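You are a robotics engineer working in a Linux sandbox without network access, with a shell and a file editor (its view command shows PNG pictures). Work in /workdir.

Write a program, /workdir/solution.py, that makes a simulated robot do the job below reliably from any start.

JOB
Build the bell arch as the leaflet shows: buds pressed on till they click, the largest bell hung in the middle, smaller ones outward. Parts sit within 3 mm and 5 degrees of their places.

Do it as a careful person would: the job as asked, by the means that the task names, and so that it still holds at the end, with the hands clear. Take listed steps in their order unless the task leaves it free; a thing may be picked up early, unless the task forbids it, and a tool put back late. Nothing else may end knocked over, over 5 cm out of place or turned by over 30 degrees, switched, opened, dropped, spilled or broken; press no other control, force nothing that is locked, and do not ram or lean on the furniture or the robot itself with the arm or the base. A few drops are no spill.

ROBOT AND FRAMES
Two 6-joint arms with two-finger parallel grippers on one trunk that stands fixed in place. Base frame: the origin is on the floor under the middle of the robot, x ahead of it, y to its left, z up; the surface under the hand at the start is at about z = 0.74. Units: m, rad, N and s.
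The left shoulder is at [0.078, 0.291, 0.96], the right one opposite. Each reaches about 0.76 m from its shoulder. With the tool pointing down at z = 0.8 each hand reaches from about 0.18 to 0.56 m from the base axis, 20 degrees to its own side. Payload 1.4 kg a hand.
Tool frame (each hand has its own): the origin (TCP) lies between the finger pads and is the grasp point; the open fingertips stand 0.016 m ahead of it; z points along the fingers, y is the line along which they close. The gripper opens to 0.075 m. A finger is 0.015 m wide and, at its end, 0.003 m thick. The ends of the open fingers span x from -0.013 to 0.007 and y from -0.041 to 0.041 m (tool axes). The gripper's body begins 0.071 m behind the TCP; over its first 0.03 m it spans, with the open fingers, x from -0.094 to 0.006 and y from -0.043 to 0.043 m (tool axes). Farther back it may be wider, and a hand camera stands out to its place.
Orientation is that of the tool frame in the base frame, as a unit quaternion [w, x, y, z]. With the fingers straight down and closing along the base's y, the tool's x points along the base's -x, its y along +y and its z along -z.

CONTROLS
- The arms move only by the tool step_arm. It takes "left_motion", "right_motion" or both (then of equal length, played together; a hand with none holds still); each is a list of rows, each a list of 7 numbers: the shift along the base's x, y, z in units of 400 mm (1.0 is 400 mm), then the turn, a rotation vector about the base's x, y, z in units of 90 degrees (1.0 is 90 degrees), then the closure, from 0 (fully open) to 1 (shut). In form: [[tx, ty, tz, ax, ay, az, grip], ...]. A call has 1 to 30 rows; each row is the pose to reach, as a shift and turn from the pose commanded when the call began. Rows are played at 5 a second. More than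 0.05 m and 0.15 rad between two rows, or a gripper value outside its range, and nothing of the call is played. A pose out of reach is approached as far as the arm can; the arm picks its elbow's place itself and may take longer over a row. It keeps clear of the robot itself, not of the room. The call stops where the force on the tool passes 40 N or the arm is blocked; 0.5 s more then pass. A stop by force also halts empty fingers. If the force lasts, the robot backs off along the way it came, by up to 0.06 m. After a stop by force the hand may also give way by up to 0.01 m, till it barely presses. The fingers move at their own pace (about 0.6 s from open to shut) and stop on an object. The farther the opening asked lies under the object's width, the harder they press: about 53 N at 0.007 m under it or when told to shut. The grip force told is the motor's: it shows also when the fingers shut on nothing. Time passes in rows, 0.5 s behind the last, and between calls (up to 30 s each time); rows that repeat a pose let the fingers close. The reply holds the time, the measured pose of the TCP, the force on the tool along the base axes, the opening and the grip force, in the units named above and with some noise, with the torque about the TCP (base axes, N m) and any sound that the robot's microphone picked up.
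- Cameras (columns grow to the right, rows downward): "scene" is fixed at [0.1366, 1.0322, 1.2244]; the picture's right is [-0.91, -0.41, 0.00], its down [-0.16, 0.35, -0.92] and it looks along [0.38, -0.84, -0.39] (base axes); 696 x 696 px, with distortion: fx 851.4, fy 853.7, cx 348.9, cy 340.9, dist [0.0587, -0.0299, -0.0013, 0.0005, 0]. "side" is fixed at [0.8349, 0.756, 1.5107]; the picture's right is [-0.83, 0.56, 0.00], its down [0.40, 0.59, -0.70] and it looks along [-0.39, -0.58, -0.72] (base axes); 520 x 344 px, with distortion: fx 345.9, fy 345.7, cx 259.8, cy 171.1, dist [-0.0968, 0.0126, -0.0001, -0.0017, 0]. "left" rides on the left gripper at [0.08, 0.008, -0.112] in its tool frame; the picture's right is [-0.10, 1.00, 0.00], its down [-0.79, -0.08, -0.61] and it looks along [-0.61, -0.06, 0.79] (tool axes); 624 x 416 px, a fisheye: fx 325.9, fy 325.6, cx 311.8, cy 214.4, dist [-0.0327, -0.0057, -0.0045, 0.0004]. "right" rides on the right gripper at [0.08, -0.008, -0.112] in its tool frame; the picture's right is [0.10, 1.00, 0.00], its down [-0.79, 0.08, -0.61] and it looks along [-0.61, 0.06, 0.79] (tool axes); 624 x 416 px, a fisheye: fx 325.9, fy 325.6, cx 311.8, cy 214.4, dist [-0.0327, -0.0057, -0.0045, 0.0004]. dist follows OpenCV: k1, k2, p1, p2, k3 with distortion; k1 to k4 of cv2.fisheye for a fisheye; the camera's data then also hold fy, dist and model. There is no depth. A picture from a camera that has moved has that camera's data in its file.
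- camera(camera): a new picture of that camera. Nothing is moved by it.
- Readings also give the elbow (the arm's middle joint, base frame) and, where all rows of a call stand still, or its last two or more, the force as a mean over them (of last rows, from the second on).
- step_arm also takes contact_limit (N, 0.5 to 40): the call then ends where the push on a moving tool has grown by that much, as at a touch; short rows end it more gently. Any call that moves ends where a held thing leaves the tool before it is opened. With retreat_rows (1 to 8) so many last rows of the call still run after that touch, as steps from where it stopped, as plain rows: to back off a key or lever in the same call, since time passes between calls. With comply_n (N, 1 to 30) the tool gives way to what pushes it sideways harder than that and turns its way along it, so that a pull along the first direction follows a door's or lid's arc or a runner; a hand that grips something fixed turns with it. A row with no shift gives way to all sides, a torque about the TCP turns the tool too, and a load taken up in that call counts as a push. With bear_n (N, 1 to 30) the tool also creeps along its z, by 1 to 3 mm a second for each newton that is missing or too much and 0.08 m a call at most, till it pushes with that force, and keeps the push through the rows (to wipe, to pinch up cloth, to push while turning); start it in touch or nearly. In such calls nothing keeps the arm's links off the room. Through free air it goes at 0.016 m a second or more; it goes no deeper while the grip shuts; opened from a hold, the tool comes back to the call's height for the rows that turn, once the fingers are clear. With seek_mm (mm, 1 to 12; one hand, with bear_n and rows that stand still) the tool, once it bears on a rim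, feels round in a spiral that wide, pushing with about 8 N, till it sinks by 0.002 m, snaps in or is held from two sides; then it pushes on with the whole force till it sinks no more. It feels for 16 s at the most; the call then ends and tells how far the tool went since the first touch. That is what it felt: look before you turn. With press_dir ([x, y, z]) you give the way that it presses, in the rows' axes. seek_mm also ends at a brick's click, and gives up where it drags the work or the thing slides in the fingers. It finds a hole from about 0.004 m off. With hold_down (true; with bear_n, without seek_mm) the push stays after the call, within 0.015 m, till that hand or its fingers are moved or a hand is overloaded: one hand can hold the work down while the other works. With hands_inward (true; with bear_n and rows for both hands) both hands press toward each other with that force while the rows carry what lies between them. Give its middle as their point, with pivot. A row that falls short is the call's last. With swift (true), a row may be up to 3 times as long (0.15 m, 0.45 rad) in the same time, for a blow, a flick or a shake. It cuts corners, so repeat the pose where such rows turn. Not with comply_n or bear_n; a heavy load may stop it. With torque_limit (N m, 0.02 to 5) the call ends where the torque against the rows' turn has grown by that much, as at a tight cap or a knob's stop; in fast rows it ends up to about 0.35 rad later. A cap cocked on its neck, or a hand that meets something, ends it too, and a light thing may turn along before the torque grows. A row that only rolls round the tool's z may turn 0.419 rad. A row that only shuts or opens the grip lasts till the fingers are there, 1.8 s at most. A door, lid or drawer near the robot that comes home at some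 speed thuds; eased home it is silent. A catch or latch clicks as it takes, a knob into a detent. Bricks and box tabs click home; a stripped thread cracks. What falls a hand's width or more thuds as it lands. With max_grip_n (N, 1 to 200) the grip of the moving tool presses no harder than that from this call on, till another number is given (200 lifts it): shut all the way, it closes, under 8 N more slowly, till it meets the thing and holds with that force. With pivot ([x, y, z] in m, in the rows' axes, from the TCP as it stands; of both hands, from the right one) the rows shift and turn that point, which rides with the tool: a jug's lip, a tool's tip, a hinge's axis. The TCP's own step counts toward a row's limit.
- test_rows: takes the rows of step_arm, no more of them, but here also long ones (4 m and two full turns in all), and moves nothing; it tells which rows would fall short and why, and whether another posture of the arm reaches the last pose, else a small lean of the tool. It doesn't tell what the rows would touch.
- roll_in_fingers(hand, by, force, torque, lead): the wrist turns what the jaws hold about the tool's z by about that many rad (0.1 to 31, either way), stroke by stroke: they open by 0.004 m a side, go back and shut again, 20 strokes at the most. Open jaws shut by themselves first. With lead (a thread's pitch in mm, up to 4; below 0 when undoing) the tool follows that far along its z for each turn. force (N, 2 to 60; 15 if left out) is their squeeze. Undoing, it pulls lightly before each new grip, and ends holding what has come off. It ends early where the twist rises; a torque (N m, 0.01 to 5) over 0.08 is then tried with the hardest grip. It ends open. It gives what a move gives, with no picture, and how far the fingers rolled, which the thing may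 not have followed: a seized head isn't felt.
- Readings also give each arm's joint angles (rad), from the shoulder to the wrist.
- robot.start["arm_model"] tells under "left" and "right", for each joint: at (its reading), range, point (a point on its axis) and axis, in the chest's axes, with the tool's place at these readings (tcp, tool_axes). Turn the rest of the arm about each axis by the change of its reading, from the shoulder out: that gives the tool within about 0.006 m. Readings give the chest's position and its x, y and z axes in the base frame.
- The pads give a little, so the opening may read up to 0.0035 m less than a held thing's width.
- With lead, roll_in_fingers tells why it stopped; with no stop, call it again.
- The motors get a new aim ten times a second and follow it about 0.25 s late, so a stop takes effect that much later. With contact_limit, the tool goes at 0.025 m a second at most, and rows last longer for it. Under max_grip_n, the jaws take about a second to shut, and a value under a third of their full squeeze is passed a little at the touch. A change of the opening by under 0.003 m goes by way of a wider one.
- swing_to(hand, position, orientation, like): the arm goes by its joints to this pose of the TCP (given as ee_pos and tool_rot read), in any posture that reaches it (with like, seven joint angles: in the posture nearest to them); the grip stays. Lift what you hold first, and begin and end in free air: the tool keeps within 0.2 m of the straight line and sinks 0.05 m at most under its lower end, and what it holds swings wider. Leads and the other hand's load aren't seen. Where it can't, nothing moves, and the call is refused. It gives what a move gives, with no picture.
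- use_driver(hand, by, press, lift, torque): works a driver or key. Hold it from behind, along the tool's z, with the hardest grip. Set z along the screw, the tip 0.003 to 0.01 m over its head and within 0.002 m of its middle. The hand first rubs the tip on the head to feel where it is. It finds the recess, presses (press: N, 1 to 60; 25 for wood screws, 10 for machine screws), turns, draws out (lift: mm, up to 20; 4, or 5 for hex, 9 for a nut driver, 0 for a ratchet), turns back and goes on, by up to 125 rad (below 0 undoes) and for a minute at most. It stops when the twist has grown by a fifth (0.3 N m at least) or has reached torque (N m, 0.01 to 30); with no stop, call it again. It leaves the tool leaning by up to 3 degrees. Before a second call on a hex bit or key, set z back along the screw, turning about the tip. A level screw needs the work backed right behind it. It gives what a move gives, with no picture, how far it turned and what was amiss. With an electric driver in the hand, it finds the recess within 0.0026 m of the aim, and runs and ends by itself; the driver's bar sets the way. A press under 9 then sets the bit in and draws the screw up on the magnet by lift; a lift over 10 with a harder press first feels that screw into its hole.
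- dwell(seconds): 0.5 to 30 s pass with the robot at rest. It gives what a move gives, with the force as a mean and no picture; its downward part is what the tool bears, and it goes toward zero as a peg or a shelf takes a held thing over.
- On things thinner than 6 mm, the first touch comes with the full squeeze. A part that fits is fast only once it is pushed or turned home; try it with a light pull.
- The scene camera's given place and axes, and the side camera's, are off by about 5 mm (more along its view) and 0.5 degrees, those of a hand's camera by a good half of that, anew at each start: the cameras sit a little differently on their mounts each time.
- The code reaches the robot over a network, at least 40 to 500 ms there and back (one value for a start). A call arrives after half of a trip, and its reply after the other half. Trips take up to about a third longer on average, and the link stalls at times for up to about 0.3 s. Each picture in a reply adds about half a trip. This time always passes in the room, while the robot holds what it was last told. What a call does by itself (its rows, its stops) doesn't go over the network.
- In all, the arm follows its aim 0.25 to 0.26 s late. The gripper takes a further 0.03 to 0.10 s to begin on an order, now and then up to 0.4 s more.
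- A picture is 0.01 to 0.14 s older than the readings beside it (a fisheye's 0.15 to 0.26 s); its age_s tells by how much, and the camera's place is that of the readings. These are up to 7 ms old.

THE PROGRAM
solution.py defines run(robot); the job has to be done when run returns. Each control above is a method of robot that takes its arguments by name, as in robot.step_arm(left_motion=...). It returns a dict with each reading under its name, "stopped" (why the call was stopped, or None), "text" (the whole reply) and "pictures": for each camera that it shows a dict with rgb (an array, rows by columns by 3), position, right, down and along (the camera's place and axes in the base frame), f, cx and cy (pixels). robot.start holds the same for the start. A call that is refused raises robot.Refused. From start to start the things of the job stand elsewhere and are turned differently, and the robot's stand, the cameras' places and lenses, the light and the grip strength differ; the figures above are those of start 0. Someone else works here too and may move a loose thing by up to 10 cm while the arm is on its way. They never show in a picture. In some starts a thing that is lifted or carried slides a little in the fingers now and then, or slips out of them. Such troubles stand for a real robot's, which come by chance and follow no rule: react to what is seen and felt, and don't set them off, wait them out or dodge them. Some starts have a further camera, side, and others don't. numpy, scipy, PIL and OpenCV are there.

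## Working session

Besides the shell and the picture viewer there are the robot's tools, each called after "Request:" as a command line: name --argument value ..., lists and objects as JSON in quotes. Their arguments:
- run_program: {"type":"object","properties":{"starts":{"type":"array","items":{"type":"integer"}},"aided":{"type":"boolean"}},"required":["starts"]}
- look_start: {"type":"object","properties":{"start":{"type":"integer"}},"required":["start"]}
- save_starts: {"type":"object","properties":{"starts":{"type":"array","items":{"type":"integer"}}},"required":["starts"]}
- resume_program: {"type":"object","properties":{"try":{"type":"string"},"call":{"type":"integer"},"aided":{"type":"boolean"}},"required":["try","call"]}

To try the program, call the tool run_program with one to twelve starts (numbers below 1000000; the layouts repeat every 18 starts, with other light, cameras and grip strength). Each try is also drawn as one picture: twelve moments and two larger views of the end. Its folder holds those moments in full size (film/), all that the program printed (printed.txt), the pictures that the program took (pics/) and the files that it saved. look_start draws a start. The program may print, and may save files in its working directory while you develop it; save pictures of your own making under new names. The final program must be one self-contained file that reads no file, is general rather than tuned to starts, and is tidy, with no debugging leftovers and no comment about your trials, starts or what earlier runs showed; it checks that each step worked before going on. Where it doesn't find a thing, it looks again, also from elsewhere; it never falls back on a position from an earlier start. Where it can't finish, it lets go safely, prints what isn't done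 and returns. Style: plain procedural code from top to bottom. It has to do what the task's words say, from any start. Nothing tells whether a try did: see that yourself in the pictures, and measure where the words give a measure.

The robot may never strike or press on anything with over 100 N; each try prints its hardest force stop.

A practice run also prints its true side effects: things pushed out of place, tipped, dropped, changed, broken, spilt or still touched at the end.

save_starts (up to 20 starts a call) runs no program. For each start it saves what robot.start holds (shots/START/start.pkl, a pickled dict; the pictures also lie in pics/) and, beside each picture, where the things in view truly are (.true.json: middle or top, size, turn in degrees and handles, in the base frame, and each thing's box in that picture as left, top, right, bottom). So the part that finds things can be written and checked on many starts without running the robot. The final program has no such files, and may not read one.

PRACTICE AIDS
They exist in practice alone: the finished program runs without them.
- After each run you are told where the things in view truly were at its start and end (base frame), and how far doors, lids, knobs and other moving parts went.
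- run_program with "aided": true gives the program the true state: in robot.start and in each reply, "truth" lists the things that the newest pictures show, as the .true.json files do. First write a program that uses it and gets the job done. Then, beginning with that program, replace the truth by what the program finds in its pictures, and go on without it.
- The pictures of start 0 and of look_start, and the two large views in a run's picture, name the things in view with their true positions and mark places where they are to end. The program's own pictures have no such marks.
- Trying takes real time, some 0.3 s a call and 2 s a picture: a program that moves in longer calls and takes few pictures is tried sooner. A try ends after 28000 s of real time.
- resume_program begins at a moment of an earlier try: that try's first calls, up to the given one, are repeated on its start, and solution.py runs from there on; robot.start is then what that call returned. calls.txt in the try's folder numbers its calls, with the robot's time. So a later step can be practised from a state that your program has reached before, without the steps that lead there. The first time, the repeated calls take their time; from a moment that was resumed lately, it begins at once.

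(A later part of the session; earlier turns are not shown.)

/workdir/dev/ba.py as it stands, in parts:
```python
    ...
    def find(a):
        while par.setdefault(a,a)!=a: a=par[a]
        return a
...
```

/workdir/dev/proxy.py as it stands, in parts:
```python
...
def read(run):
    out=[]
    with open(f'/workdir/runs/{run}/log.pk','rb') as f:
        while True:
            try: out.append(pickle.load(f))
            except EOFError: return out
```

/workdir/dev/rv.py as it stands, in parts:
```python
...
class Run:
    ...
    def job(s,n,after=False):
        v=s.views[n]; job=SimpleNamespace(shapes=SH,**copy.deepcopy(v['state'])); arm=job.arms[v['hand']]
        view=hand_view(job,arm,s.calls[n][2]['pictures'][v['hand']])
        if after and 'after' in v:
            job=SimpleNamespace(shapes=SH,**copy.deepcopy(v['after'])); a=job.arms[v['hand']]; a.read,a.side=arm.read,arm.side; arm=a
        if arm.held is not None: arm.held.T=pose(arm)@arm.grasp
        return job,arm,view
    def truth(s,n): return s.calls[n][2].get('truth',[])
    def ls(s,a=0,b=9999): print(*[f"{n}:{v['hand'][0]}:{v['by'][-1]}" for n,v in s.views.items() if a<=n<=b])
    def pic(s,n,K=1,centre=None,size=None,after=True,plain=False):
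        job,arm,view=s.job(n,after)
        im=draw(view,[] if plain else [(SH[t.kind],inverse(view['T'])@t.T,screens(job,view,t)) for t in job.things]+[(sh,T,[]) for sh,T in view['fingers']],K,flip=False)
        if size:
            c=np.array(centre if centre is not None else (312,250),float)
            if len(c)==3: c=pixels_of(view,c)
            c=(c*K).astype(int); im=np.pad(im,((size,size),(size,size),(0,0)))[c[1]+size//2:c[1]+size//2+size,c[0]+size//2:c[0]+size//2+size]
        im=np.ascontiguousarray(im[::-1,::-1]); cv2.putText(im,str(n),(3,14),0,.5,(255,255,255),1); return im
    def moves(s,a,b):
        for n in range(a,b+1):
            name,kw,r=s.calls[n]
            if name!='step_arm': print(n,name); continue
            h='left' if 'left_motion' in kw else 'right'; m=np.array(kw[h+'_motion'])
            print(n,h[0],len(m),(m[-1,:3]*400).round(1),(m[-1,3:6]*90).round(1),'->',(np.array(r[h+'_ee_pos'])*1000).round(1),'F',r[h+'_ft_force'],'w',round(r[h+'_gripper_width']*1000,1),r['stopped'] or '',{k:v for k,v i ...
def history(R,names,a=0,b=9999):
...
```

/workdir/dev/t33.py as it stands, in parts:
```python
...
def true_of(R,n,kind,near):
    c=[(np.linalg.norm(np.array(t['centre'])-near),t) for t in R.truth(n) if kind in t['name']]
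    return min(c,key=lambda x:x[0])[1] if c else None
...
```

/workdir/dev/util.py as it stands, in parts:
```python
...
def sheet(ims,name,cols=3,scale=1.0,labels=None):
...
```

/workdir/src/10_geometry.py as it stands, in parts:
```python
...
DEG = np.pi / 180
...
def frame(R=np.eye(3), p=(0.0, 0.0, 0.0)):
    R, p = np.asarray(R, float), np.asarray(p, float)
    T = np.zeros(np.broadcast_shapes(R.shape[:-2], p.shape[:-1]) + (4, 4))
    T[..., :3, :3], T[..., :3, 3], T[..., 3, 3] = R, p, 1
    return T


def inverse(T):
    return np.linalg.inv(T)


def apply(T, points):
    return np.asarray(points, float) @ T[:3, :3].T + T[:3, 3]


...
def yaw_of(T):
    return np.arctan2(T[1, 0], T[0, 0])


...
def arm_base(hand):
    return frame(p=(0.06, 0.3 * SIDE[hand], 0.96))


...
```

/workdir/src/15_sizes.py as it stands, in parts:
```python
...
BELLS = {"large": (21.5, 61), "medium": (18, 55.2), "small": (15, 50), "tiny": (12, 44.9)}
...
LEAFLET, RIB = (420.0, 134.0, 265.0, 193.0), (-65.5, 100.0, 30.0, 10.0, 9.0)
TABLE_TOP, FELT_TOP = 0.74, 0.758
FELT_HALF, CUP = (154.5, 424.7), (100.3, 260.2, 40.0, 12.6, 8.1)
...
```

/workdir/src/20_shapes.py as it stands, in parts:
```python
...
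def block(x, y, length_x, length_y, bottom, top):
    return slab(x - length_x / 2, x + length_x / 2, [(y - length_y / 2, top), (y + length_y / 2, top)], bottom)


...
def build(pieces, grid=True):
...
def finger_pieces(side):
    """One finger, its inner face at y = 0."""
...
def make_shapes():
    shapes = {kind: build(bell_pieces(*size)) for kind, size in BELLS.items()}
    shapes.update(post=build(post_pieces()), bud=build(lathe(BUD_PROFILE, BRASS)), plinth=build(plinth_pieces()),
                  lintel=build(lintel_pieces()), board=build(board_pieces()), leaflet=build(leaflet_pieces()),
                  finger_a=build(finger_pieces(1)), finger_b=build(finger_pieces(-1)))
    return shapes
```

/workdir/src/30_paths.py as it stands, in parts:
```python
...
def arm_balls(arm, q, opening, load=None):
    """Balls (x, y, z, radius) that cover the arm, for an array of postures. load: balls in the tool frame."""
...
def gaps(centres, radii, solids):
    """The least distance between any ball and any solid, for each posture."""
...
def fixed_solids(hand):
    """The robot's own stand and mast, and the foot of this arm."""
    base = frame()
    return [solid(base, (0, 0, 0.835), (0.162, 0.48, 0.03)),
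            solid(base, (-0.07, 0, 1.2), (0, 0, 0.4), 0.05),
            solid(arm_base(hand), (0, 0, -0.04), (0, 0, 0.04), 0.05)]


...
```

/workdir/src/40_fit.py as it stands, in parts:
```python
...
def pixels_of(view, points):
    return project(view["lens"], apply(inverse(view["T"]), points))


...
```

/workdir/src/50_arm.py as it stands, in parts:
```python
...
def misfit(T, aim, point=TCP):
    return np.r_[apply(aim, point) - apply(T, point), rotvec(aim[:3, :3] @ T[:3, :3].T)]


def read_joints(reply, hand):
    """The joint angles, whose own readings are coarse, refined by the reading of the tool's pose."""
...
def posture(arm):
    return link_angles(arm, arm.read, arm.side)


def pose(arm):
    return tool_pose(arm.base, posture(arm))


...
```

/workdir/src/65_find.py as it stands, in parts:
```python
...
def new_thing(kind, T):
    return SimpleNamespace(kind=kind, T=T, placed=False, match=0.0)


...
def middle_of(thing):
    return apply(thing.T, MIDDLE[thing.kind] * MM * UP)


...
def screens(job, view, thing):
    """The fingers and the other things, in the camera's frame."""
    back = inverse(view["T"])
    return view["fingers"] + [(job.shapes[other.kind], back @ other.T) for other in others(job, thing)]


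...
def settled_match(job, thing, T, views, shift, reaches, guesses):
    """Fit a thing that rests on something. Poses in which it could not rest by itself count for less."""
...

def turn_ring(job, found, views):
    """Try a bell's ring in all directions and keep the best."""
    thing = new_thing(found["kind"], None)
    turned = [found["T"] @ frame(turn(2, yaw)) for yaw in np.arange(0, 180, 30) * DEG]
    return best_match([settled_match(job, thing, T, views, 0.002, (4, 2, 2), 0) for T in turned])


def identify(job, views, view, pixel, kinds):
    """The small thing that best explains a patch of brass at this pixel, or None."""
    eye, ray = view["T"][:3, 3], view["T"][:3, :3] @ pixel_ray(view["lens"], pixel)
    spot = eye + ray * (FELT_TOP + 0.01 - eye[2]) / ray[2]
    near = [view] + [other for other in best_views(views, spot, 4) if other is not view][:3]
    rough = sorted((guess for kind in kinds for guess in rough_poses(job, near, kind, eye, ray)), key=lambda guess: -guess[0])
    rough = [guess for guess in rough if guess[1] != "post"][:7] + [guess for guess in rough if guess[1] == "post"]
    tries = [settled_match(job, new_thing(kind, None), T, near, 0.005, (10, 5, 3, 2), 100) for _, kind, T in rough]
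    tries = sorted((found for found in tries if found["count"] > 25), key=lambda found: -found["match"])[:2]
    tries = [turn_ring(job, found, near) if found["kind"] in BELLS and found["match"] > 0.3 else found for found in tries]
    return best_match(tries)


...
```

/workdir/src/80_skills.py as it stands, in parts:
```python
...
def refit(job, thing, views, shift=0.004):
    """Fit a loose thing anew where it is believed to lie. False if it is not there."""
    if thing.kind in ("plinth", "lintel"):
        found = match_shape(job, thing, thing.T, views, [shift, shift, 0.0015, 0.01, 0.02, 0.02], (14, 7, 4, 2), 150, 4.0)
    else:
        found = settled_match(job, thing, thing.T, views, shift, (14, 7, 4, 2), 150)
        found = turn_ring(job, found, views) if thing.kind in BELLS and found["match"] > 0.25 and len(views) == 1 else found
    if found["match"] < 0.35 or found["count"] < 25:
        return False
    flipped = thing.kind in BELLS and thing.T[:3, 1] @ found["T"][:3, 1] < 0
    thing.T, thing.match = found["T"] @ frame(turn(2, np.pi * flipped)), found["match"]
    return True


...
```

```bash
cd /workdir/dev && cat > t40.py <<'E'
from rv import *
for run in sys.argv[1:]:
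    R=Run(run); print(run)
    seen={}
    for n in sorted(R.views):
        for t in R.truth(n):
            if any(k in t['name'] for k in ('lintel','bud','post')) and t['centre'][2]>0.85:
                key=(t['name'],tuple(t['centre']),t.get('tilt'))
                if key not in seen and 'lintel' in t['name']: seen[key]=n; print(n,R.views[n]['by'][-1][:6],[round(v*1000) for v in t['centre']],t['yaw'],t.get('tilt'),end=' | ')
    print()
E
python t40.py 008_start10 008_start9 008_start15; cd ..; for s in 9 10 15; do grep -v hang runs/008_start$s/printed.txt | head -32 | cut -c1-170; done
```

```text
008_start10
105 do_mov [332, 40, 852] -89.0 2 | 108 line_u [375, 36, 998] -89.0 4 | 113 line_u [378, 40, 990] -89.0 2 | 115 line_u [376, 38, 989] -89.0 3 | 124 put_in [377, 37, 950] -89.0 0 | 153 put_in [377, 38, 950] -89.0 0 | 236 put_in [377, 38, 950] -89.0 1 | 309 put_in [376, 38, 950] -89.0 1 | 335 put_in [372, 37, 950] -89.0 2 | 375 take [372, 37, 950] -89.0 3 | 
008_start9
108 line_u [438, 66, 997] -90.0 4 | 113 line_u [438, 66, 992] -90.0 5 | 130 line_u [437, 63, 988] -90.0 4 | 133 line_u [438, 64, 990] -90.0 2 | 141 put_in [438, 65, 950] -90.0 0 | 251 put_in [437, 65, 950] -90.0 1 | 
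008_start15
157 set_do [441, 51, 853] -92.0 2 | 177 line_u [479, 48, 999] -92.0 4 | 181 line_u [482, 47, 986] -91.0 3 | 196 put_in [482, 47, 950] -92.0 0 | 328 put_in [482, 47, 950] -92.0 1 | 377 put_in [481, 47, 950] -92.0 1 | 
found [('lea', 0), ('pli', 71), ('lin', 63), ('pos', 60), ('pos', 63), ('bud', 57), ('sma', 51), ('bud', 56), ('lar', 58), ('sma', 52), ('med', 49), ('med', 48), ('tin', 
#28 t49 r104 post goal -1 right pin 20 p0 m2.1 from [ 420. -260.  837.]
  lower 0 0 [-0.7 -0.4 12.3] [-4.7 -3.  -0.9] []
  home [-1.7 -0.7  0.3] [6.5 4.2 4.2]
  check 0.57 [ 0.7  0.6 -0.6] [-0.1  0.4  0. ]
#52 t111 r163 post goal 1 left pin 20 p0 m2.1 from [526. 390. 838.]
  lower 0 0 [ 0.8 -0.   6.1] [-0.8  1.3  1.1] []
  home [-0.1 -0.2 -0. ] [ 4.9 -0.7  0.8]
  home [0.3 0.5 1.2] [ 5.5 -1.3  3.4]
  check 0.57 [-0.1  0.3  0. ] [0.2 0.1 0. ]
#78 t152 r212 lintel rest left crest 0 p0 m2.5 from [304.  64. 784.]
#93 t178 r244 lintel goal 0 left hooks 35 p0 m2.0 from [418.  64. 810.]
  lower 0 0 [-7.5 -2.8 11.5] [-4.1  3.  -1.6] []
  home [ -4.1  -3.8 -21.6] [ 3.3 -2.8  4.4]
  home [ -6.2   2.6 -18.7] [ 0.8 -2.2 10. ]
  home [ -5.4   3.5 -17.2] [-1.3  0.  11. ]
  home [ -3.6   4.7 -16.5] [-3.2  0.7 13.2]
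  lower 1 0 [-0.3 -0.4  9.8] [-3.6  1.3 -2.3] []
  home [ 1.5 -0.7 -8.7] [ 5.8 -3.4 -0.1]
  home [-1.   1.3  1.4] [ 1.5 -1.   2.7]
  check 0.5 [ 1.5 -0.1 -1.4] [-0.1 -1.8 -0. ]
#141 t253 r385 bud goal -1 right base 30 p0 m1.7 from [ 434. -347.  772.]
  lower 0 0 [-0.   0.7  9.9] [-4.3 -0.4 -1.9] []
  check 0.52 [ 0.6  1.7 -0.3] [ 0.1 -0.   0. ]
#170 t300 r458 bud goal 1 left base 30 p0 m1.5 from [220. 174. 772.]
  lower 0 0 [0.5 0.3 9.8] [-3.1  1.  -0.9] []
  check 0.56 [ 0.6 -0.1  0.8] [-0.1  0.5 -0. ]
#198 t348 r520 large goal 0 left ring 30 p0 m1.6 from [346. 335. 774.]
#226 t392 r567 medium goal -1 right ring 30 p0 m0.9 from [ 383. -319.  771.]
#251 t439 r625 medium goal 1 left ring 30 p0 m0.8 from [266. 338. 770.]
#276 t487 r706 small goal 2 left ring 10 p-12 m0.5 from [290. 414. 769.]
#287 t506 r735 small goal 2 left ring 10 p-12 m0.3 from [290. 414. 770.]
found [('lea', 0), ('pli', 66), ('lin', 62), ('pos', 62), ('pos', 57), ('med', 50), ('bud', 68), ('sma', 51), ('tin', 52), ('bud', 53), ('sma', 50), ('lar', 48), ('tin', 
#28 t46 r102 post goal -1 right pin 10 p0 m2.1 from [ 521. -324.  824.]
  lower 0 0 [1.5 0.8 6.7] [-0.7 -1.9  0.3] []
  home [1.3 0.6 1.8] [5.2 1.9 2. ]
  home [1.2 0.5 3.8] [ 2.9 -0.1  7.3]
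  check 0.59 [ 0.5  0.6 -2.7] [0.4 1.3 0. ]
#52 t106 r158 post goal 1 left pin 10 p0 m2.0 from [225. 424. 838.]
  lower 0 0 [2.5 0.1 7.6] [-4.6  2.9 -4. ] []
  home [ 1.1 -1.1  1.1] [ 5.4 -2.5  2.7]
  home [ 1.3 -0.2  2.8] [0.8 0.  5.9]
  check 0.48 [ 0.8  0.7 -1.8] [-0.2 -0.1 -0. ]
#81 t146 r206 lintel rest left crest 0 p0 m1.7 from [244.  36. 780.]
#96 t170 r235 lintel goal 0 left hooks 28 p0 m1.0 from [357.  36. 810.]
  lower 0 0 [-2.8 -3.2  9.2] [-0.8  1.6 -0.2] []
  home [ -1.3  -3.6 -18. ] [ 4.  -4.2  3.5]
  home [2.1 4.1 3. ] [ 0.4 -0.3 -0.5]
  home [0.1 4.7 3.3] [ 3.1 -5.   1. ]
  check 0.49 [ 1.5 -0.2 -0.9] [-0.  -1.8  0.2]
#124 t211 r309 bud goal -1 right base 30 p0 m1.8 from [ 518. -249.  758.]
  lower 0 0 [ 1.4 -0.1 10.8] [-2.8 -0.4  2.8] ['snap']
  check 0.59 [ 0.  -1.3  2.4] [-0.1  0.1 -0. ]
#153 t255 r387 bud goal 1 left base 30 p0 m1.3 from [463. 150. 772.]
  lower 0 0 [ 1.1 -0.2  9. ] [-3.4  0.  -1.8] []
  check 0.53 [0.4 0.5 1. ] [-0.   0.3  0. ]
#184 t304 r458 large goal 0 left ring 30 p0 m1.4 from [424. 465. 775.]
#206 t346 r513 medium goal -1 right ring 30 p0 m1.0 from [ 362. -266.  771.]
#236 t394 r567 medium goal 1 left ring 20 p-12 m0.6 from [273. 292. 770.]
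#260 t439 r621 small goal 2 left ring 40 p0 m0.9 from [464. 228. 770.]
#285 t483 r697 small goal -2 right ring 10 p-12 m0.6 from [ 290. -202.  768.]
#309 t522 r774 tiny goal -3 right ring 40 p0 m0.9 from [ 307. -333.  768.]
#335 t561 r848 tiny goal 3 left ring 40 p0 m0.5 from [ 208. -236.  767.]
#348 t585 r880 tiny goal 3 left skirt 45 p0 m-0.2 from [ 207. -240.  768.]
found [('lea', 0), ('pli', 63), ('lin', 66), ('pos', 63), ('pos', 56), ('lar', 50), ('bud', 57), ('sma', 52), ('tin', 51), ('tin', 50), ('med', 53), ('bud', 55), ('med', 
#28 t48 r95 post goal 1 left pin 20 p0 m2.0 from [516. 453. 839.]
  lower 0 0 [ 1.  -0.7  6.3] [-0.9  0.7  0.5] []
  home [ 0.7 -0.1  1.4] [ 6.2 -1.1  2.5]
  home [ 0.2 -0.   1.9] [ 6.3 -0.7  3.5]
  check 0.6 [ 0.5 -0.3 -1.1] [0.1 0.2 0. ]
#58 t110 r160 post goal -1 right pin 20 p0 m2.0 from [ 414. -352.  838.]
  lower 0 0 [1.5 1.1 2.2] [-4.9 -1.7  2. ] []
  lower 1 0 [-0.5 -0.7  3.2] [-6.7 -2.9  4.2] []
  lower -1 0 [-0.9 -0.5  3.1] [-7.4 -3.2  2.6] []
  lower 0 1 [-0.5 -0.8  2.8] [-3.5 -1.5  5.3] []
  lower 0 -1 [-3.8 -2.4  1.6] [-3.9 -1.7  4.3] []
  lower 2 0 [3.4 3.4 9.6] [-3.  -0.8 -0.2] []
  home [3.4 1.2 1.3] [6.6 2.8 3.2]
  check 0.52 [-0.  -0.5 -0.4] [-0.1  0.3  0. ]
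#142 t228 r331 lintel rest left crest 15 p0 m2.3 from [348.  50. 784.]
#161 t262 r379 lintel goal 0 left hooks 35 p0 m2.0 from [459.  48. 810.]
  lower 0 0 [-3.2 -4.1  8.4] [-4.2  1.9  1. ] []
  home [ -6.6  -0.5 -25.6] [ 4.5 -2.5  3.9]
  home [ -1.9  -1.1 -17.4] [-0.3 -1.1  5.4]
  home [8.  6.1 5. ] [0.2 0.1 2.5]
  home [2.5 7.6 4.1] [ 4.4 -2.5  1.5]
  check 0.49 [ 2.4  0.1 -0.8] [-0.2 -1.7 -0.1]
#196 t316 r466 bud goal -1 right base 30 p0 m1.8 from [ 548. -306.  771.]
  lower 0 0 [-6.2 -3.7 -0.1] [-7.6 -1.6  4.2] []
  lower 1 0 [-4.8 -3.3  1.1] [-6.4 -3.7  3.4] []
  lower -1 0 [1.1 0.8 9.2] [-4.9 -1.4 -1.7] []
  check 0.52 [-0.1 -1.8  2.7] [-0.  -0.3 -0. ]
#245 t390 r571 bud goal 1 left base 30 p0 m1.5 from [477. 345. 772.]
  lower 0 0 [ 0.1 -1.   8.3] [-2.5  0.   0.1] []
  check 0.59 [ 0.4 -0.7  0.1] [ 0.2 -0.5  0. ]
#274 t437 r648 large goal 0 left ring 30 p0 m1.5 from [368. 436. 774.]
```

View /workdir/runs/008_start10/film.png

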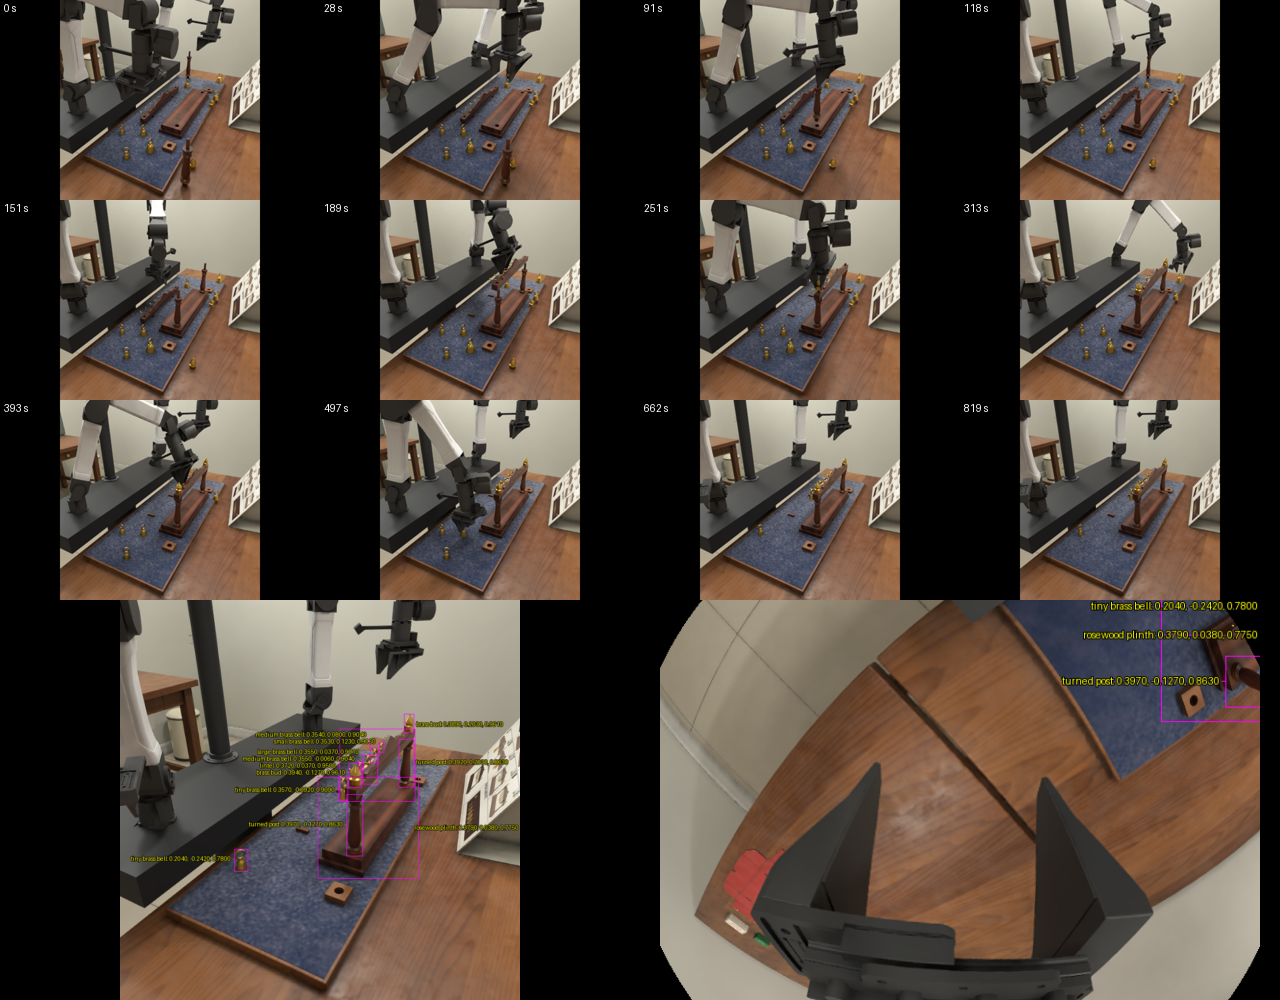

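```bash
cd /workdir/dev && cat > t41.py <<'E'
from rv import *
R=Run('008_start15'); R.ls(400,420); R.moves(406,412)
ims=[R.pic(n,3,size=400,centre=(312,215)) for n in R.views if 405<=n<=412][:2]
R=Run('008_start9'); R.ls(305,340); R.moves(312,319); R.moves(410,416)
ims+=[R.pic(n,3,size=400,centre=(312,215)) for n in R.views if 308<=n<=319][-1:]
ims+=[R.pic(n,3,size=400,centre=(312,215)) for n in R.views if 409<=n<=416][-1:]
R=Run('008_start10'); R.ls(335,390); R.moves(338,348)
ims+=[R.pic(n,3,size=400,centre=(312,215)) for n in R.views if 335<=n<=348][-1:]
ims+=[R.pic(n,3,size=400,centre=(312,215)) for n in R.views if 382<=n<=390][-1:]
sheet(ims,'a',3,1)
E
python t41.py | cut -c1-200
```

```text
405:l:put_in 408:r:take 410:r:look_at 412:r:look_at 414:r:take 416:r:look_at 418:r:look_at 420:r:take
406 l 18 [-229.3  344.9   39.1] [-11.7  31.2  45.6] -> [ 214.6  478.2 1018.9] F [-1.4, -3.2, -3.7] w 34.3   
407 r 12 [ 111.1  145.9 -151.8] [ -9.8 -31.1  56.7] -> [ 315.2 -336.   871.3] F [2.9, -2.0, 0.9] w 40.5   
408 camera
409 r 8 [-2.5 14.2 23.9] [ -3.4  32.  -13.7] -> [ 311.  -318.4  893.5] F [-4.9, -1.1, -1.1] w 75.1   
410 camera
411 r 15 [ 49.3  66.6 -14.8] [-10.6 -12.8 -89.4] -> [ 358.8 -252.4  879. ] F [-4.9, -2.7, -1.1] w 75.1   
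412 camera
308:l:put_in 311:r:take 315:l:look_at 319:r:look_at 321:r:take 325:l:look_at 329:r:look_at 331:r:take 335:l:look_at 339:r:look_at
312 r 21 [-367.2 -405.2  199.5] [ -18.5   54.5 -127.6] -> [ 203.7 -484.3 1019.7] F [2.7, -3.0, 2.0] w 42.2   
313 l 30 [ 373.  -261.   -48.6] [  4.3 -34.5 -92.9] -> [585.9 233.1 973.1] F [-8.9, 0.5, -4.4] w 74.2   
314 l 8 [ -32.9 -162.  -107.3] [ -1.9   2.2 -41.4] -> [554.8  70.1 869.8] F [-9.4, 2.7, -1.7] w 74.2   
315 camera
316 l 30 [-350.1  417.9  157.4] [ 14.4  37.4 132.5] -> [ 211.2  487.9 1019.6] F [3.6, 2.8, 1.4] w 74.2   
317 l 1 [0. 0. 0.] [0. 0. 0.] -> [ 211.   487.8 1019.5] F [2.4, 3.1, 2.7] w 74.2   
318 r 21 [ 360.9  308.2 -130.2] [ 13.3 -36.  134.9] -> [ 555.4 -177.7  897.4] F [-9.5, -1.0, -0.1] w 74.9   
319 camera
410 r 21 [-303.1   -4.5  -14.2] [-11.4  17.4 -89.9] -> [ 254.2 -180.7  872.2] F [2.8, 1.8, 0.7] w 40.9   
411 camera
412 r 9 [ 2.8 10.9 18.3] [-7.6 26.7 30.5] -> [ 258.5 -173.4  891.9] F [-3.5, -3.0, -0.4] w 74.9   
413 camera
414 r 13 [ -56.8 -318.3  134.5] [ -5.9 -18.4 -75.1] -> [ 202.2 -483.  1018.1] F [0.5, 0.1, -3.5] w 74.9   
415 l 26 [  23.3 -579.  -161.2] [ -11.4  -34.5 -116.3] -> [228.2 -95.8 867.9] F [1.8, 0.0, 3.1] w 74.2   
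416 camera
335:r:put_in 339:l:take 342:l:take 350:l:take 353:l:take 361:l:take 365:l:take 375:r:take 377:r:take 379:r:look_at 382:l:look_at 385:r:take 387:r:look_at 390:l:look_at
338 l 1 [0. 0. 0.] [0. 0. 0.] -> [ 199.7 -201.1  871.9] F [0.9, 0.0, 1.6] w 40.3   
339 camera
340 l 6 [ -5.8 -40.6 -27.2] [-1.8 -0.4  1. ] -> [ 193.6 -221.7  848.5] F [-1.6, 4.7, 0.6] w 40.3  {'left hand out of reach, approached as far as the arm can': "row 4 (row 4: the arm would meet the rob
341 l 3 [ -5.3 -11.9 -23.7] [-0.9  0.1  1.3] -> [ 194.  -222.6  849.2] F [-1.6, 6.5, 0.8] w 40.3  {'left hand out of reach, approached as far as the arm can': "row 1 (row 1: the arm would meet the rob
342 camera
343 l 6 [ -7.9 -29.2 -31.6] [-0.6 -0.2 -3.3] -> [ 194.  -222.8  849.3] F [-0.9, 6.2, 0.4] w 40.3  {'left hand out of reach, approached as far as the arm can': "row 1 (row 1: the arm would meet the rob
344 l 8 [ -9.9 -36.6 -40.9] [-0.6 -0.2 -3.3] -> [ 193.9 -222.9  849.4] F [-1.1, 6.1, 0.5] w 40.3  {'left hand out of reach, approached as far as the arm can': "row 1 (row 1: the arm would meet the rob
345 l 5 [ -9.  -33.7 -44. ] [-0.5 -0.8 -2.7] -> [ 193.9 -223.1  849.4] F [-1.5, 5.5, 1.0] w 40.3  {'left hand out of reach, approached as far as the arm can': "row 1 (row 1: the arm would meet the rob
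346 l 1 [-0.  0. -0.] [ 0.  0. -0.] -> [ 193.7 -223.8  849.6] F [-0.9, 5.7, 1.2] w 0.0   {'max_grip_n': 20.0}
347 l 1 [-0.  0. -0.] [ 0.  0. -0.] -> [ 193.7 -223.9  849.7] F [-1.7, 4.8, 1.7] w 40.0   {'max_grip_n': 200}
348 l 5 [ 6.6 36.3 36.7] [ 0.3  0.  -0.5] -> [ 200.3 -199.9  875.3] F [1.8, -6.1, -0.6] w 40.0   
```

View /workdir/tmp/a.png

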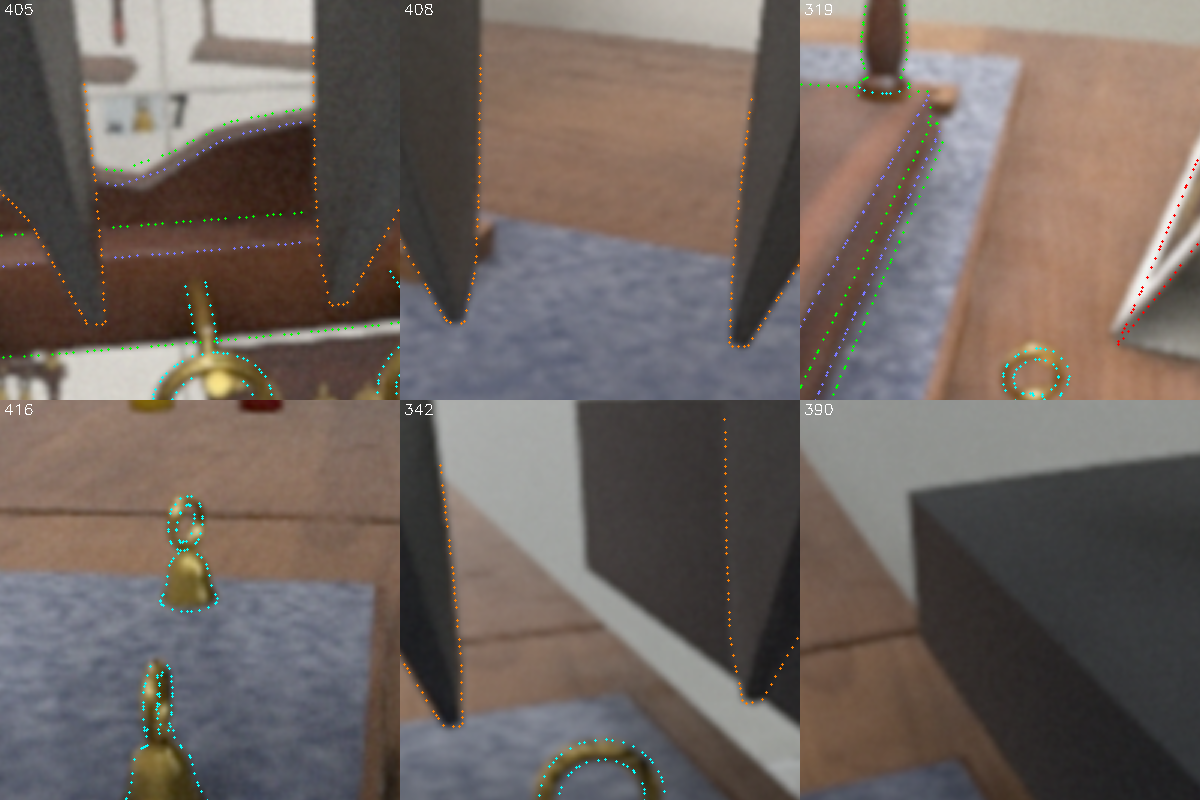

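```bash
cd /workdir/dev && cat > t41.py <<'E'
from rv import *
ims=[]
for run,n in (('008_start15',408),('008_start9',311),('008_start9',411),('008_start10',377)):
    R=Run(run); job,arm,view=R.job(n)
    t=min((t for t in job.things if not t.placed and t.kind in BELLS),key=lambda t:np.linalg.norm(middle_of(t)-pose(arm)[:3,3]))
    ims.append(R.pic(n,3,size=400,centre=middle_of(t),after=False))
    f=settled_match(job,t,t.T,[view],0.004,(14,7,4,2),150); print(run,n,t.kind,round(f['match'],2),f['count'],(misfit(t.T,f['T'])*[1e3,1e3,1e3,57,57,57]).round(1),pixels_of(view,middle_of(t)))
    if run=='008_start10': print({k:v for k,v in R.calls[340][2].items() if ' hand ' in k})
sheet(ims,'a',4,1)
E
python t41.py | cut -c1-400
```

```text
008_start15 408 tiny 0.69 118 [ 2.2  1.  -0.5  0.1  0.2 -2.1] [316.09  88.21]
008_start9 311 small 0.62 133 [-1.2  4.1 -0.9  0.2  0.2 -0.1] [322.04 109.56]
008_start9 411 tiny 0.59 106 [ 2.2  1.2 -2.1  0.3  0.1 -2.5] [313.13 112.27]
008_start10 377 tiny 0.44 107 [ 2.  -2.4 -1.8 -0.1 -0.2  4.7] [315.27 111.09]
{'left hand out of reach, approached as far as the arm can': "row 4 (row 4: the arm would meet the robot's body; short by 0.008 m and 0.0 rad)"}
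```

View /workdir/tmp/a.png

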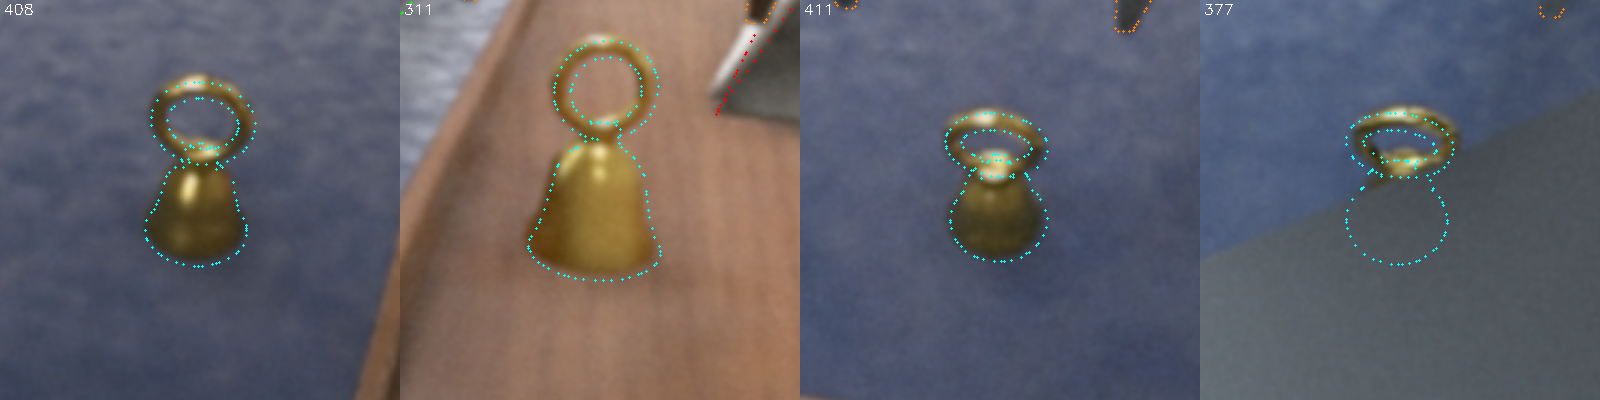

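```bash
cd /workdir
python - <<'E'
s=open('src/65_find.py').read()
s=s.replace('''def turn_ring(job, found, views):
    """Try a bell's ring in all directions and keep the best."""
    thing = new_thing(found["kind"], None)
''','''def turn_ring(job, thing, found, views):
    """Try a bell's ring in all directions and keep the best."""
''')
s=s.replace('''[turn_ring(job, found, near) if found["kind"] in BELLS and found["match"] > 0.3 else found for found in tries]''','''[turn_ring(job, new_thing(found["kind"], None), found, near) if found["kind"] in BELLS and found["match"] > 0.3 else found
             for found in tries]''')
s=s.replace('''    """The fingers and the other things, in the camera's frame."""
    back = inverse(view["T"])
    return view["fingers"] + [(job''','''    """The fingers, the robot's stand and the other things, in the camera's frame."""
    back = inverse(view["T"])
    return view["fingers"] + [(job.shapes["stand"], back)] + [(job''')
open('src/65_find.py','w').write(s)
s=open('src/80_skills.py').read()
s=s.replace('turn_ring(job, found, views)','turn_ring(job, thing, found, views)')
open('src/80_skills.py','w').write(s)
s=open('src/20_shapes.py').read()
s=s.replace('''finger_b=build(finger_pieces(-1)))''','''finger_b=build(finger_pieces(-1)), stand=build(block(0, 0, *STAND)))''')
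open('src/20_shapes.py','w').write(s)
s=open('src/15_sizes.py').read()
s=s.replace('TABLE_TOP, FELT_TOP = 0.74, 0.758','TABLE_TOP, FELT_TOP, STAND = 0.74, 0.758, (324.0, 960.0, 805.0, 865.0)')
open('src/15_sizes.py','w').write(s)
E
cat dev/shapefit.py; cd dev; cat > t42.py <<'E'
from rv import *
R=Run('008_start10')
for n in (342,353,365):
    job,arm,view=R.job(n); q=posture(arm)[None]; c,r=arm_balls(arm,q,arm.opening); S=fixed_solids('left')
    d=np.array([[gaps(c[:,k:k+1],r[k:k+1],[s])[0] for k in range(len(r))] for s in S]); k=np.argsort(d[0])[:3]
    print(n,d.min(1)*1000,k,len(r),c[0,k]*1000,r[k],(arm.command/DEG).round())
E
python t42.py
```

```text
from lib import *
from scipy.spatial import cKDTree
def shape_step(groups,maker,theta,prior,theta0,reach=3,width=0.8,skip=(),h=0.15):
    """groups: list of dict(targets=[(view,key,screens)],place,spread,x). maker(theta,grid)->dict key->shape. One Gauss-Newton step on theta with poses eliminated."""
    S=maker(theta,True); D=[maker(theta+h*e*np.minimum(prior,1),False) for e in np.eye(len(theta))]
    H=np.diag(1/prior**2); g=(theta0-theta)/prior**2; ms=[]
    for G in groups:
        r=fit([(v,S[k],sc) for v,k,sc in G['targets']],G['place'],G['spread'],G['x'],reaches=(reach+2,reach)); G['x']=x=r['x']; G['match']=r['match']; ms.append(r['match'])
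        sp=np.array(G['spread']); poses=np.array(G['place'](x)); moves=np.array([G['place'](x+s) for s in np.diag(sp*1e-3)])@inverse(poses)
        tw=np.concatenate([moves[...,:3,3],moves[...,[2,0,1],[1,2,0]]],-1)*1e3
        A=[];B=[];R=[];W=[]
        for i,(v,k,sc) in enumerate(G['targets']):
            m=measure(v,S[k],poses[i],sc,reach)
            if m is None: continue
            w=support(m,np.zeros(len(m['pixels'])),width); tot=w.sum(1); aim=(w*m['offset']).sum(1)/(tot+1e-30); W.append(tot/(tot+0.15)*~np.isin(m['stuff'],skip)); R.append(aim); A.append(m['slope']@tw[:,i].T)
            back=inverse(poses[i]); P=apply(back,m['points']); Ng=m['slope'][:,:3]@back[:3,:3].T; N=unit(Ng); cols=[]
            for j,d in enumerate(D):
                p2,n2,_=outline(d[k],back[:3,3]); dist,idx=cKDTree(np.c_[p2,n2*0.002]).query(np.c_[P,N*0.002])
                cols.append(((p2[idx]-P)*Ng).sum(1)*(dist<0.0012)/(h*min(prior[j],1)))
            B.append(np.array(cols).T)
        if not A: continue
        A,B,R,W=np.vstack(A),np.vstack(B),np.concatenate(R),np.concatenate(W)
        AA=A.T@(W[:,None]*A)+np.eye(len(x)); AB=A.T@(W[:,None]*B)
        H+=B.T@(W[:,None]*B)-AB.T@np.linalg.solve(AA,AB); g+=B.T@(W*R)-AB.T@np.linalg.solve(AA,A.T@(W*R)-x/sp)
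    return theta+np.linalg.solve(H,g),np.mean(ms),np.sqrt(np.diag(np.linalg.inv(H)))
342 [ 13.16 200.    84.75] [37 31 30] 65 [[ 184.79 -172.55  875.67]
 [ 184.65 -192.52  866.12]
 [ 182.79 -203.87  875.75]] [0.01 0.01 0.01] [-72.  39.  91.   8. -19. -22.]
353 [ 18.   200.    85.09] [36 29 30] 65 [[ 191.61 -174.94  869.84]
 [ 188.78 -203.24  869.43]
 [ 191.02 -192.71  858.99]] [0.01 0.01 0.01] [-69.  39.  98.  -2. -24. -25.]
365 [ 20.66 200.    88.36] [29 34 35] 65 [[ 191.66 -209.84  854.3 ]
 [ 189.94 -208.36  882.65]
 [ 196.29 -195.98  868.29]] [0.01 0.01 0.01] [-66.  49.  84.  11. -36. -40.]
```

```bash
cd /workdir/dev; cat > t42.py <<'E'
from rv import *
import glob
for run in sorted(glob.glob('../runs/00[3-8]*')):
    if not os.path.exists(run+'/log.pk'): continue
    out=[]
    for name,kw,r in read(run.split('/')[-1]):
        if name!='step_arm': continue
        for k,v in r.items():
            if ' hand ' in k:
                h=k.split()[0]; q=read_joints(r,h)[None]; arm=SimpleNamespace(base=arm_base(h)); c,rad=arm_balls(arm,q,r[h+'_gripper_width']); S=fixed_solids(h)
                d=np.array([[gaps(c[:,k:k+1],rad[k:k+1],[s])[0] for k in range(len(rad))] for s in S]); i,j=np.unravel_index(d.argmin(),d.shape)
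                out.append(f"{v[v.find(':')+2:v.find(':')+42]} gap{d.min()*1000:.0f} solid{i} ball{j} w{r[h+'_gripper_width']*1000:.0f}")
    if out: print(run,*sorted(set(out))[:9],sep='\n  ')
E
python t42.py; cat t33.py | head -30
```

```text
../runs/008_start10
  the arm would meet the robot's body; sho gap-0 solid0 ball32 w40
  the arm would meet the robot's body; sho gap-1 solid0 ball32 w40
  the arm would meet the robot's body; sho gap-2 solid0 ball29 w37
  the arm would meet the robot's body; sho gap3 solid0 ball37 w37
from rv import *
def true_of(R,n,kind,near):
    c=[(np.linalg.norm(np.array(t['centre'])-near),t) for t in R.truth(n) if kind in t['name']]
    return min(c,key=lambda x:x[0])[1] if c else None
def bias(name,kinds):
  R=Run(name); rows={}
  for n,v in R.views.items():
    if v['by'][-1]!='line_up' or 'after' not in v: continue
    job,arm,view=R.job(n,True)
    if arm.held is None or arm.held.kind not in kinds: continue
    k=arm.held.kind; c={'post':(0,0,.0895),'bud':(0,0,.0205),'lintel':(-.0195,0,.032)}[k]
    p=apply(arm.held.T,c); t=true_of(R,n,k,p); P=things_of(job,'plinth')[0].T; pl=true_of(R,n,'plinth',p)
    if not t or not pl: continue
    e=(p-t['centre'])*1000; side=np.sign(apply(inverse(P),p)[1]) if k!='lintel' else 0
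    s=np.array([.018,side*.165,.0175+(0 if k=='post' else .16)]); ea=(apply(P,s+[0,0,.0175])-(np.array(pl['centre'])+turn(2,(pl['yaw']+90)*DEG)@s))*1000
    rows.setdefault((k,side,arm.hand),[]).append(np.r_[e,ea,e-ea,arm.held.match*100,things_of(job,'plinth')[0].match*100])
  for key,r in rows.items(): r=np.array(r); print(name,key,len(r),'held',r.mean(0)[:3],'arch',r.mean(0)[3:6],'rel',r.mean(0)[6:9],'std',r.std(0)[6:9],r.mean(0)[9:].round())
if __name__=='__main__':
  for a in sys.argv[1:]: bias(a,('post','lintel','bud'))
```

```bash
cd /workdir/dev; python t33.py 008_start9 008_start10 008_start15 | cut -c1-200; cat > t43.py <<'E'
from rv import *
from t33 import true_of
for run in ('008_start9','008_start10','008_start15'):
    R=Run(run)
    for n,v in R.views.items():
        if 'after' not in v: continue
        job,arm,view=R.job(n,True)
        if arm.held is None or arm.held.kind!='lintel': continue
        T=arm.held.T; t=true_of(R,n,'lintel',T[:3,3]); e=(apply(T,(-.0195,0,.032))-t['centre'])*1000
        print(run[-2:],n,v['by'][-1],'pitch %.1f roll %.1f'%(-np.arcsin(T[2,0])/DEG,np.arcsin(T[2,1])/DEG),'true',t.get('tilt'),'yaw %.1f'%(yaw_of(T)/DEG-90-t['yaw']),e.round(1),'m%.2f'%arm.held.match,'w%.1f'%(arm.opening*1000))
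E
python t43.py
```

```text
008_start9 ('post', np.float64(-1.0), 'right') 1 held [ 1.76  0.61 -0.7 ] arch [-0.51 -0.32  0.31] rel [ 2.27  0.93 -1.02] std [0. 0. 0.] [57. 67.]
008_start9 ('post', np.float64(1.0), 'left') 1 held [ 0.63 -2.48  1.97] arch [-0.47 -3.88  2.86] rel [ 1.1   1.39 -0.89] std [0. 0. 0.] [54. 65.]
008_start9 ('lintel', 0, 'left') 3 held [-0.3  -1.33  2.72] arch [-0.76 -2.03  3.84] rel [ 0.46  0.7  -1.11] std [0.36 0.37 0.36] [57. 65.]
008_start9 ('bud', np.float64(-1.0), 'right') 2 held [-0.44  3.54  0.52] arch [-1.42  3.37 -1.64] rel [0.97 0.17 2.16] std [0.19 0.26 0.05] [79. 48.]
008_start9 ('bud', np.float64(1.0), 'left') 1 held [-0.49 -1.56  1.21] arch [-1.64 -3.33 -0.95] rel [1.15 1.76 2.16] std [0. 0. 0.] [76. 53.]
008_start10 ('post', np.float64(-1.0), 'right') 1 held [0.09 3.19 2.56] arch [1.97 2.75 2.33] rel [-1.88  0.44  0.23] std [0. 0. 0.] [55. 60.]
008_start10 ('post', np.float64(1.0), 'left') 1 held [ 2.09 -1.33 -0.41] arch [ 0.89 -0.63 -0.04] rel [ 1.2  -0.7  -0.37] std [0. 0. 0.] [53. 56.]
008_start10 ('lintel', 0, 'left') 2 held [2.95 0.52 1.75] arch [1.45 0.48 3.09] rel [ 1.51  0.04 -1.34] std [0.23 0.1  0.41] [56. 63.]
008_start10 ('bud', np.float64(-1.0), 'right') 2 held [-2.1   3.72  1.12] arch [-1.86  5.23 -1.96] rel [-0.24 -1.51  3.08] std [0.16 0.08 0.13] [75. 51.]
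008_start10 ('bud', np.float64(1.0), 'left') 2 held [-0.27 -2.51  1.49] arch [-1.33 -3.61 -0.33] rel [1.06 1.1  1.82] std [0.04 0.12 0.16] [77. 48.]
008_start15 ('post', np.float64(1.0), 'left') 1 held [ 0.92 -1.38  1.  ] arch [-0.65 -1.19  1.1 ] rel [ 1.57 -0.19 -0.11] std [0. 0. 0.] [52. 67.]
008_start15 ('post', np.float64(-1.0), 'right') 6 held [1.08 0.27 0.25] arch [0.91 0.5  1.33] rel [ 0.17 -0.23 -1.08] std [0.19 0.27 0.26] [52. 64.]
008_start15 ('lintel', 0, 'left') 1 held [ 0.5   0.21 -0.15] arch [-0.45  0.5   1.56] rel [ 0.95 -0.29 -1.71] std [0. 0. 0.] [53. 61.]
008_start15 ('bud', np.float64(-1.0), 'right') 3 held [0.8  0.9  0.87] arch [ 2.5   2.37 -1.67] rel [-1.7  -1.47  2.54] std [0.28 0.16 0.36] [73. 50.]
008_start15 ('bud', np.float64(1.0), 'left') 1 held [ 0.88 -2.74  1.07] arch [-0.1  -2.56 -0.86] rel [ 0.99 -0.19  1.93] std [0. 0. 0.] [68. 51.]
t9 82 take pitch -0.5 roll -0.1 true 0 yaw -0.2 [-0.5 -1.2 31.3] m0.60 w7.6
t9 87 do_move pitch -0.9 roll 0.1 true 0 yaw 0.5 [-1.1 -0.2  1.2] m0.57 w7.6
t9 97 take pitch -0.9 roll 0.2 true 0 yaw 0.2 [-20.    0.7  25.7] m0.47 w46.9
t9 103 do_move pitch -0.6 roll 1.5 true 3 yaw 0.1 [ 0.1 -0.9  3.7] m0.52 w46.9
t9 108 line_up pitch 1.5 roll -0.1 true 4 yaw -0.1 [ 0.7 -0.7  2.7] m0.59 w46.9
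t9 113 line_up pitch 1.9 roll 0.9 true 5 yaw 0.3 [-0.7 -0.8  2.6] m0.58 w46.5
t9 130 line_up pitch -3.0 roll 4.1 true 4 yaw 0.3 [-0.8 -2.5  2.9] m0.52 w46.5
10 85 take pitch -0.6 roll -0.5 true 0 yaw 0.5 [ 0.9 -1.8 29.2] m0.62 w7.6
10 90 do_move pitch -0.4 roll 0.2 true 1 yaw 0.4 [ 0.5 -0.1  1.5] m0.53 w7.6
10 100 take pitch -0.7 roll 0.1 true 0 yaw -0.2 [-15.8  -0.3  28.1] m0.45 w46.8
10 105 do_move pitch -0.5 roll 0.5 true 2 yaw 0.8 [3.  0.5 3.3] m0.52 w46.8
10 108 line_up pitch 1.4 roll 0.2 true 4 yaw 0.2 [3.6 1.6 1. ] m0.57 w46.8
10 113 line_up pitch -0.3 roll 0.5 true 2 yaw 0.8 [ 2.3 -0.6  2.5] m0.56 w46.8
15 147 take pitch -0.9 roll -0.1 true 0 yaw 0.4 [-2.   8.6 28. ] m0.59 w7.8
15 155 do_move pitch 0.7 roll -0.9 true 1 yaw 0.8 [-2.1 -0.3 -1. ] m0.50 w7.8
15 165 take pitch -0.8 roll 0.9 true 0 yaw 0.7 [-20.9   1.8  24.9] m0.41 w46.7
15 172 do_move pitch 0.4 roll 1.4 true 3 yaw 0.1 [0.5 1.5 2.4] m0.47 w46.7
15 177 line_up pitch 1.7 roll 0.7 true 4 yaw 0.4 [ 0.5  0.2 -0.1] m0.53 w46.7
```

```bash
cd /workdir/dev; cat > t41.py <<'E'
from rv import *
R=Run('008_start9'); R.ls(100,200)
def pic(n,K,box):
    a=R.pic(n,K); b=R.pic(n,K,plain=True); x0,y0,x1,y1=[v*K for v in box]
    return a[y0:y1,x0:x1]
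ims=[pic(108,2,(0,100,624,340)),pic(141,2,(0,130,624,370))]
sheet(ims,'a',1,1)
E
python t41.py | cut -c1-400
```

```text
103:l:do_move 108:l:line_up 113:l:line_up 130:l:line_up 133:l:line_up 141:l:put_in 144:r:take 146:r:take 152:r:do_move 155:r:line_up 157:r:line_up 161:r:line_up 170:r:put_in 173:l:take 176:l:take 181:l:do_move 183:l:line_up 187:l:line_up 198:l:put_in 200:l:take
```

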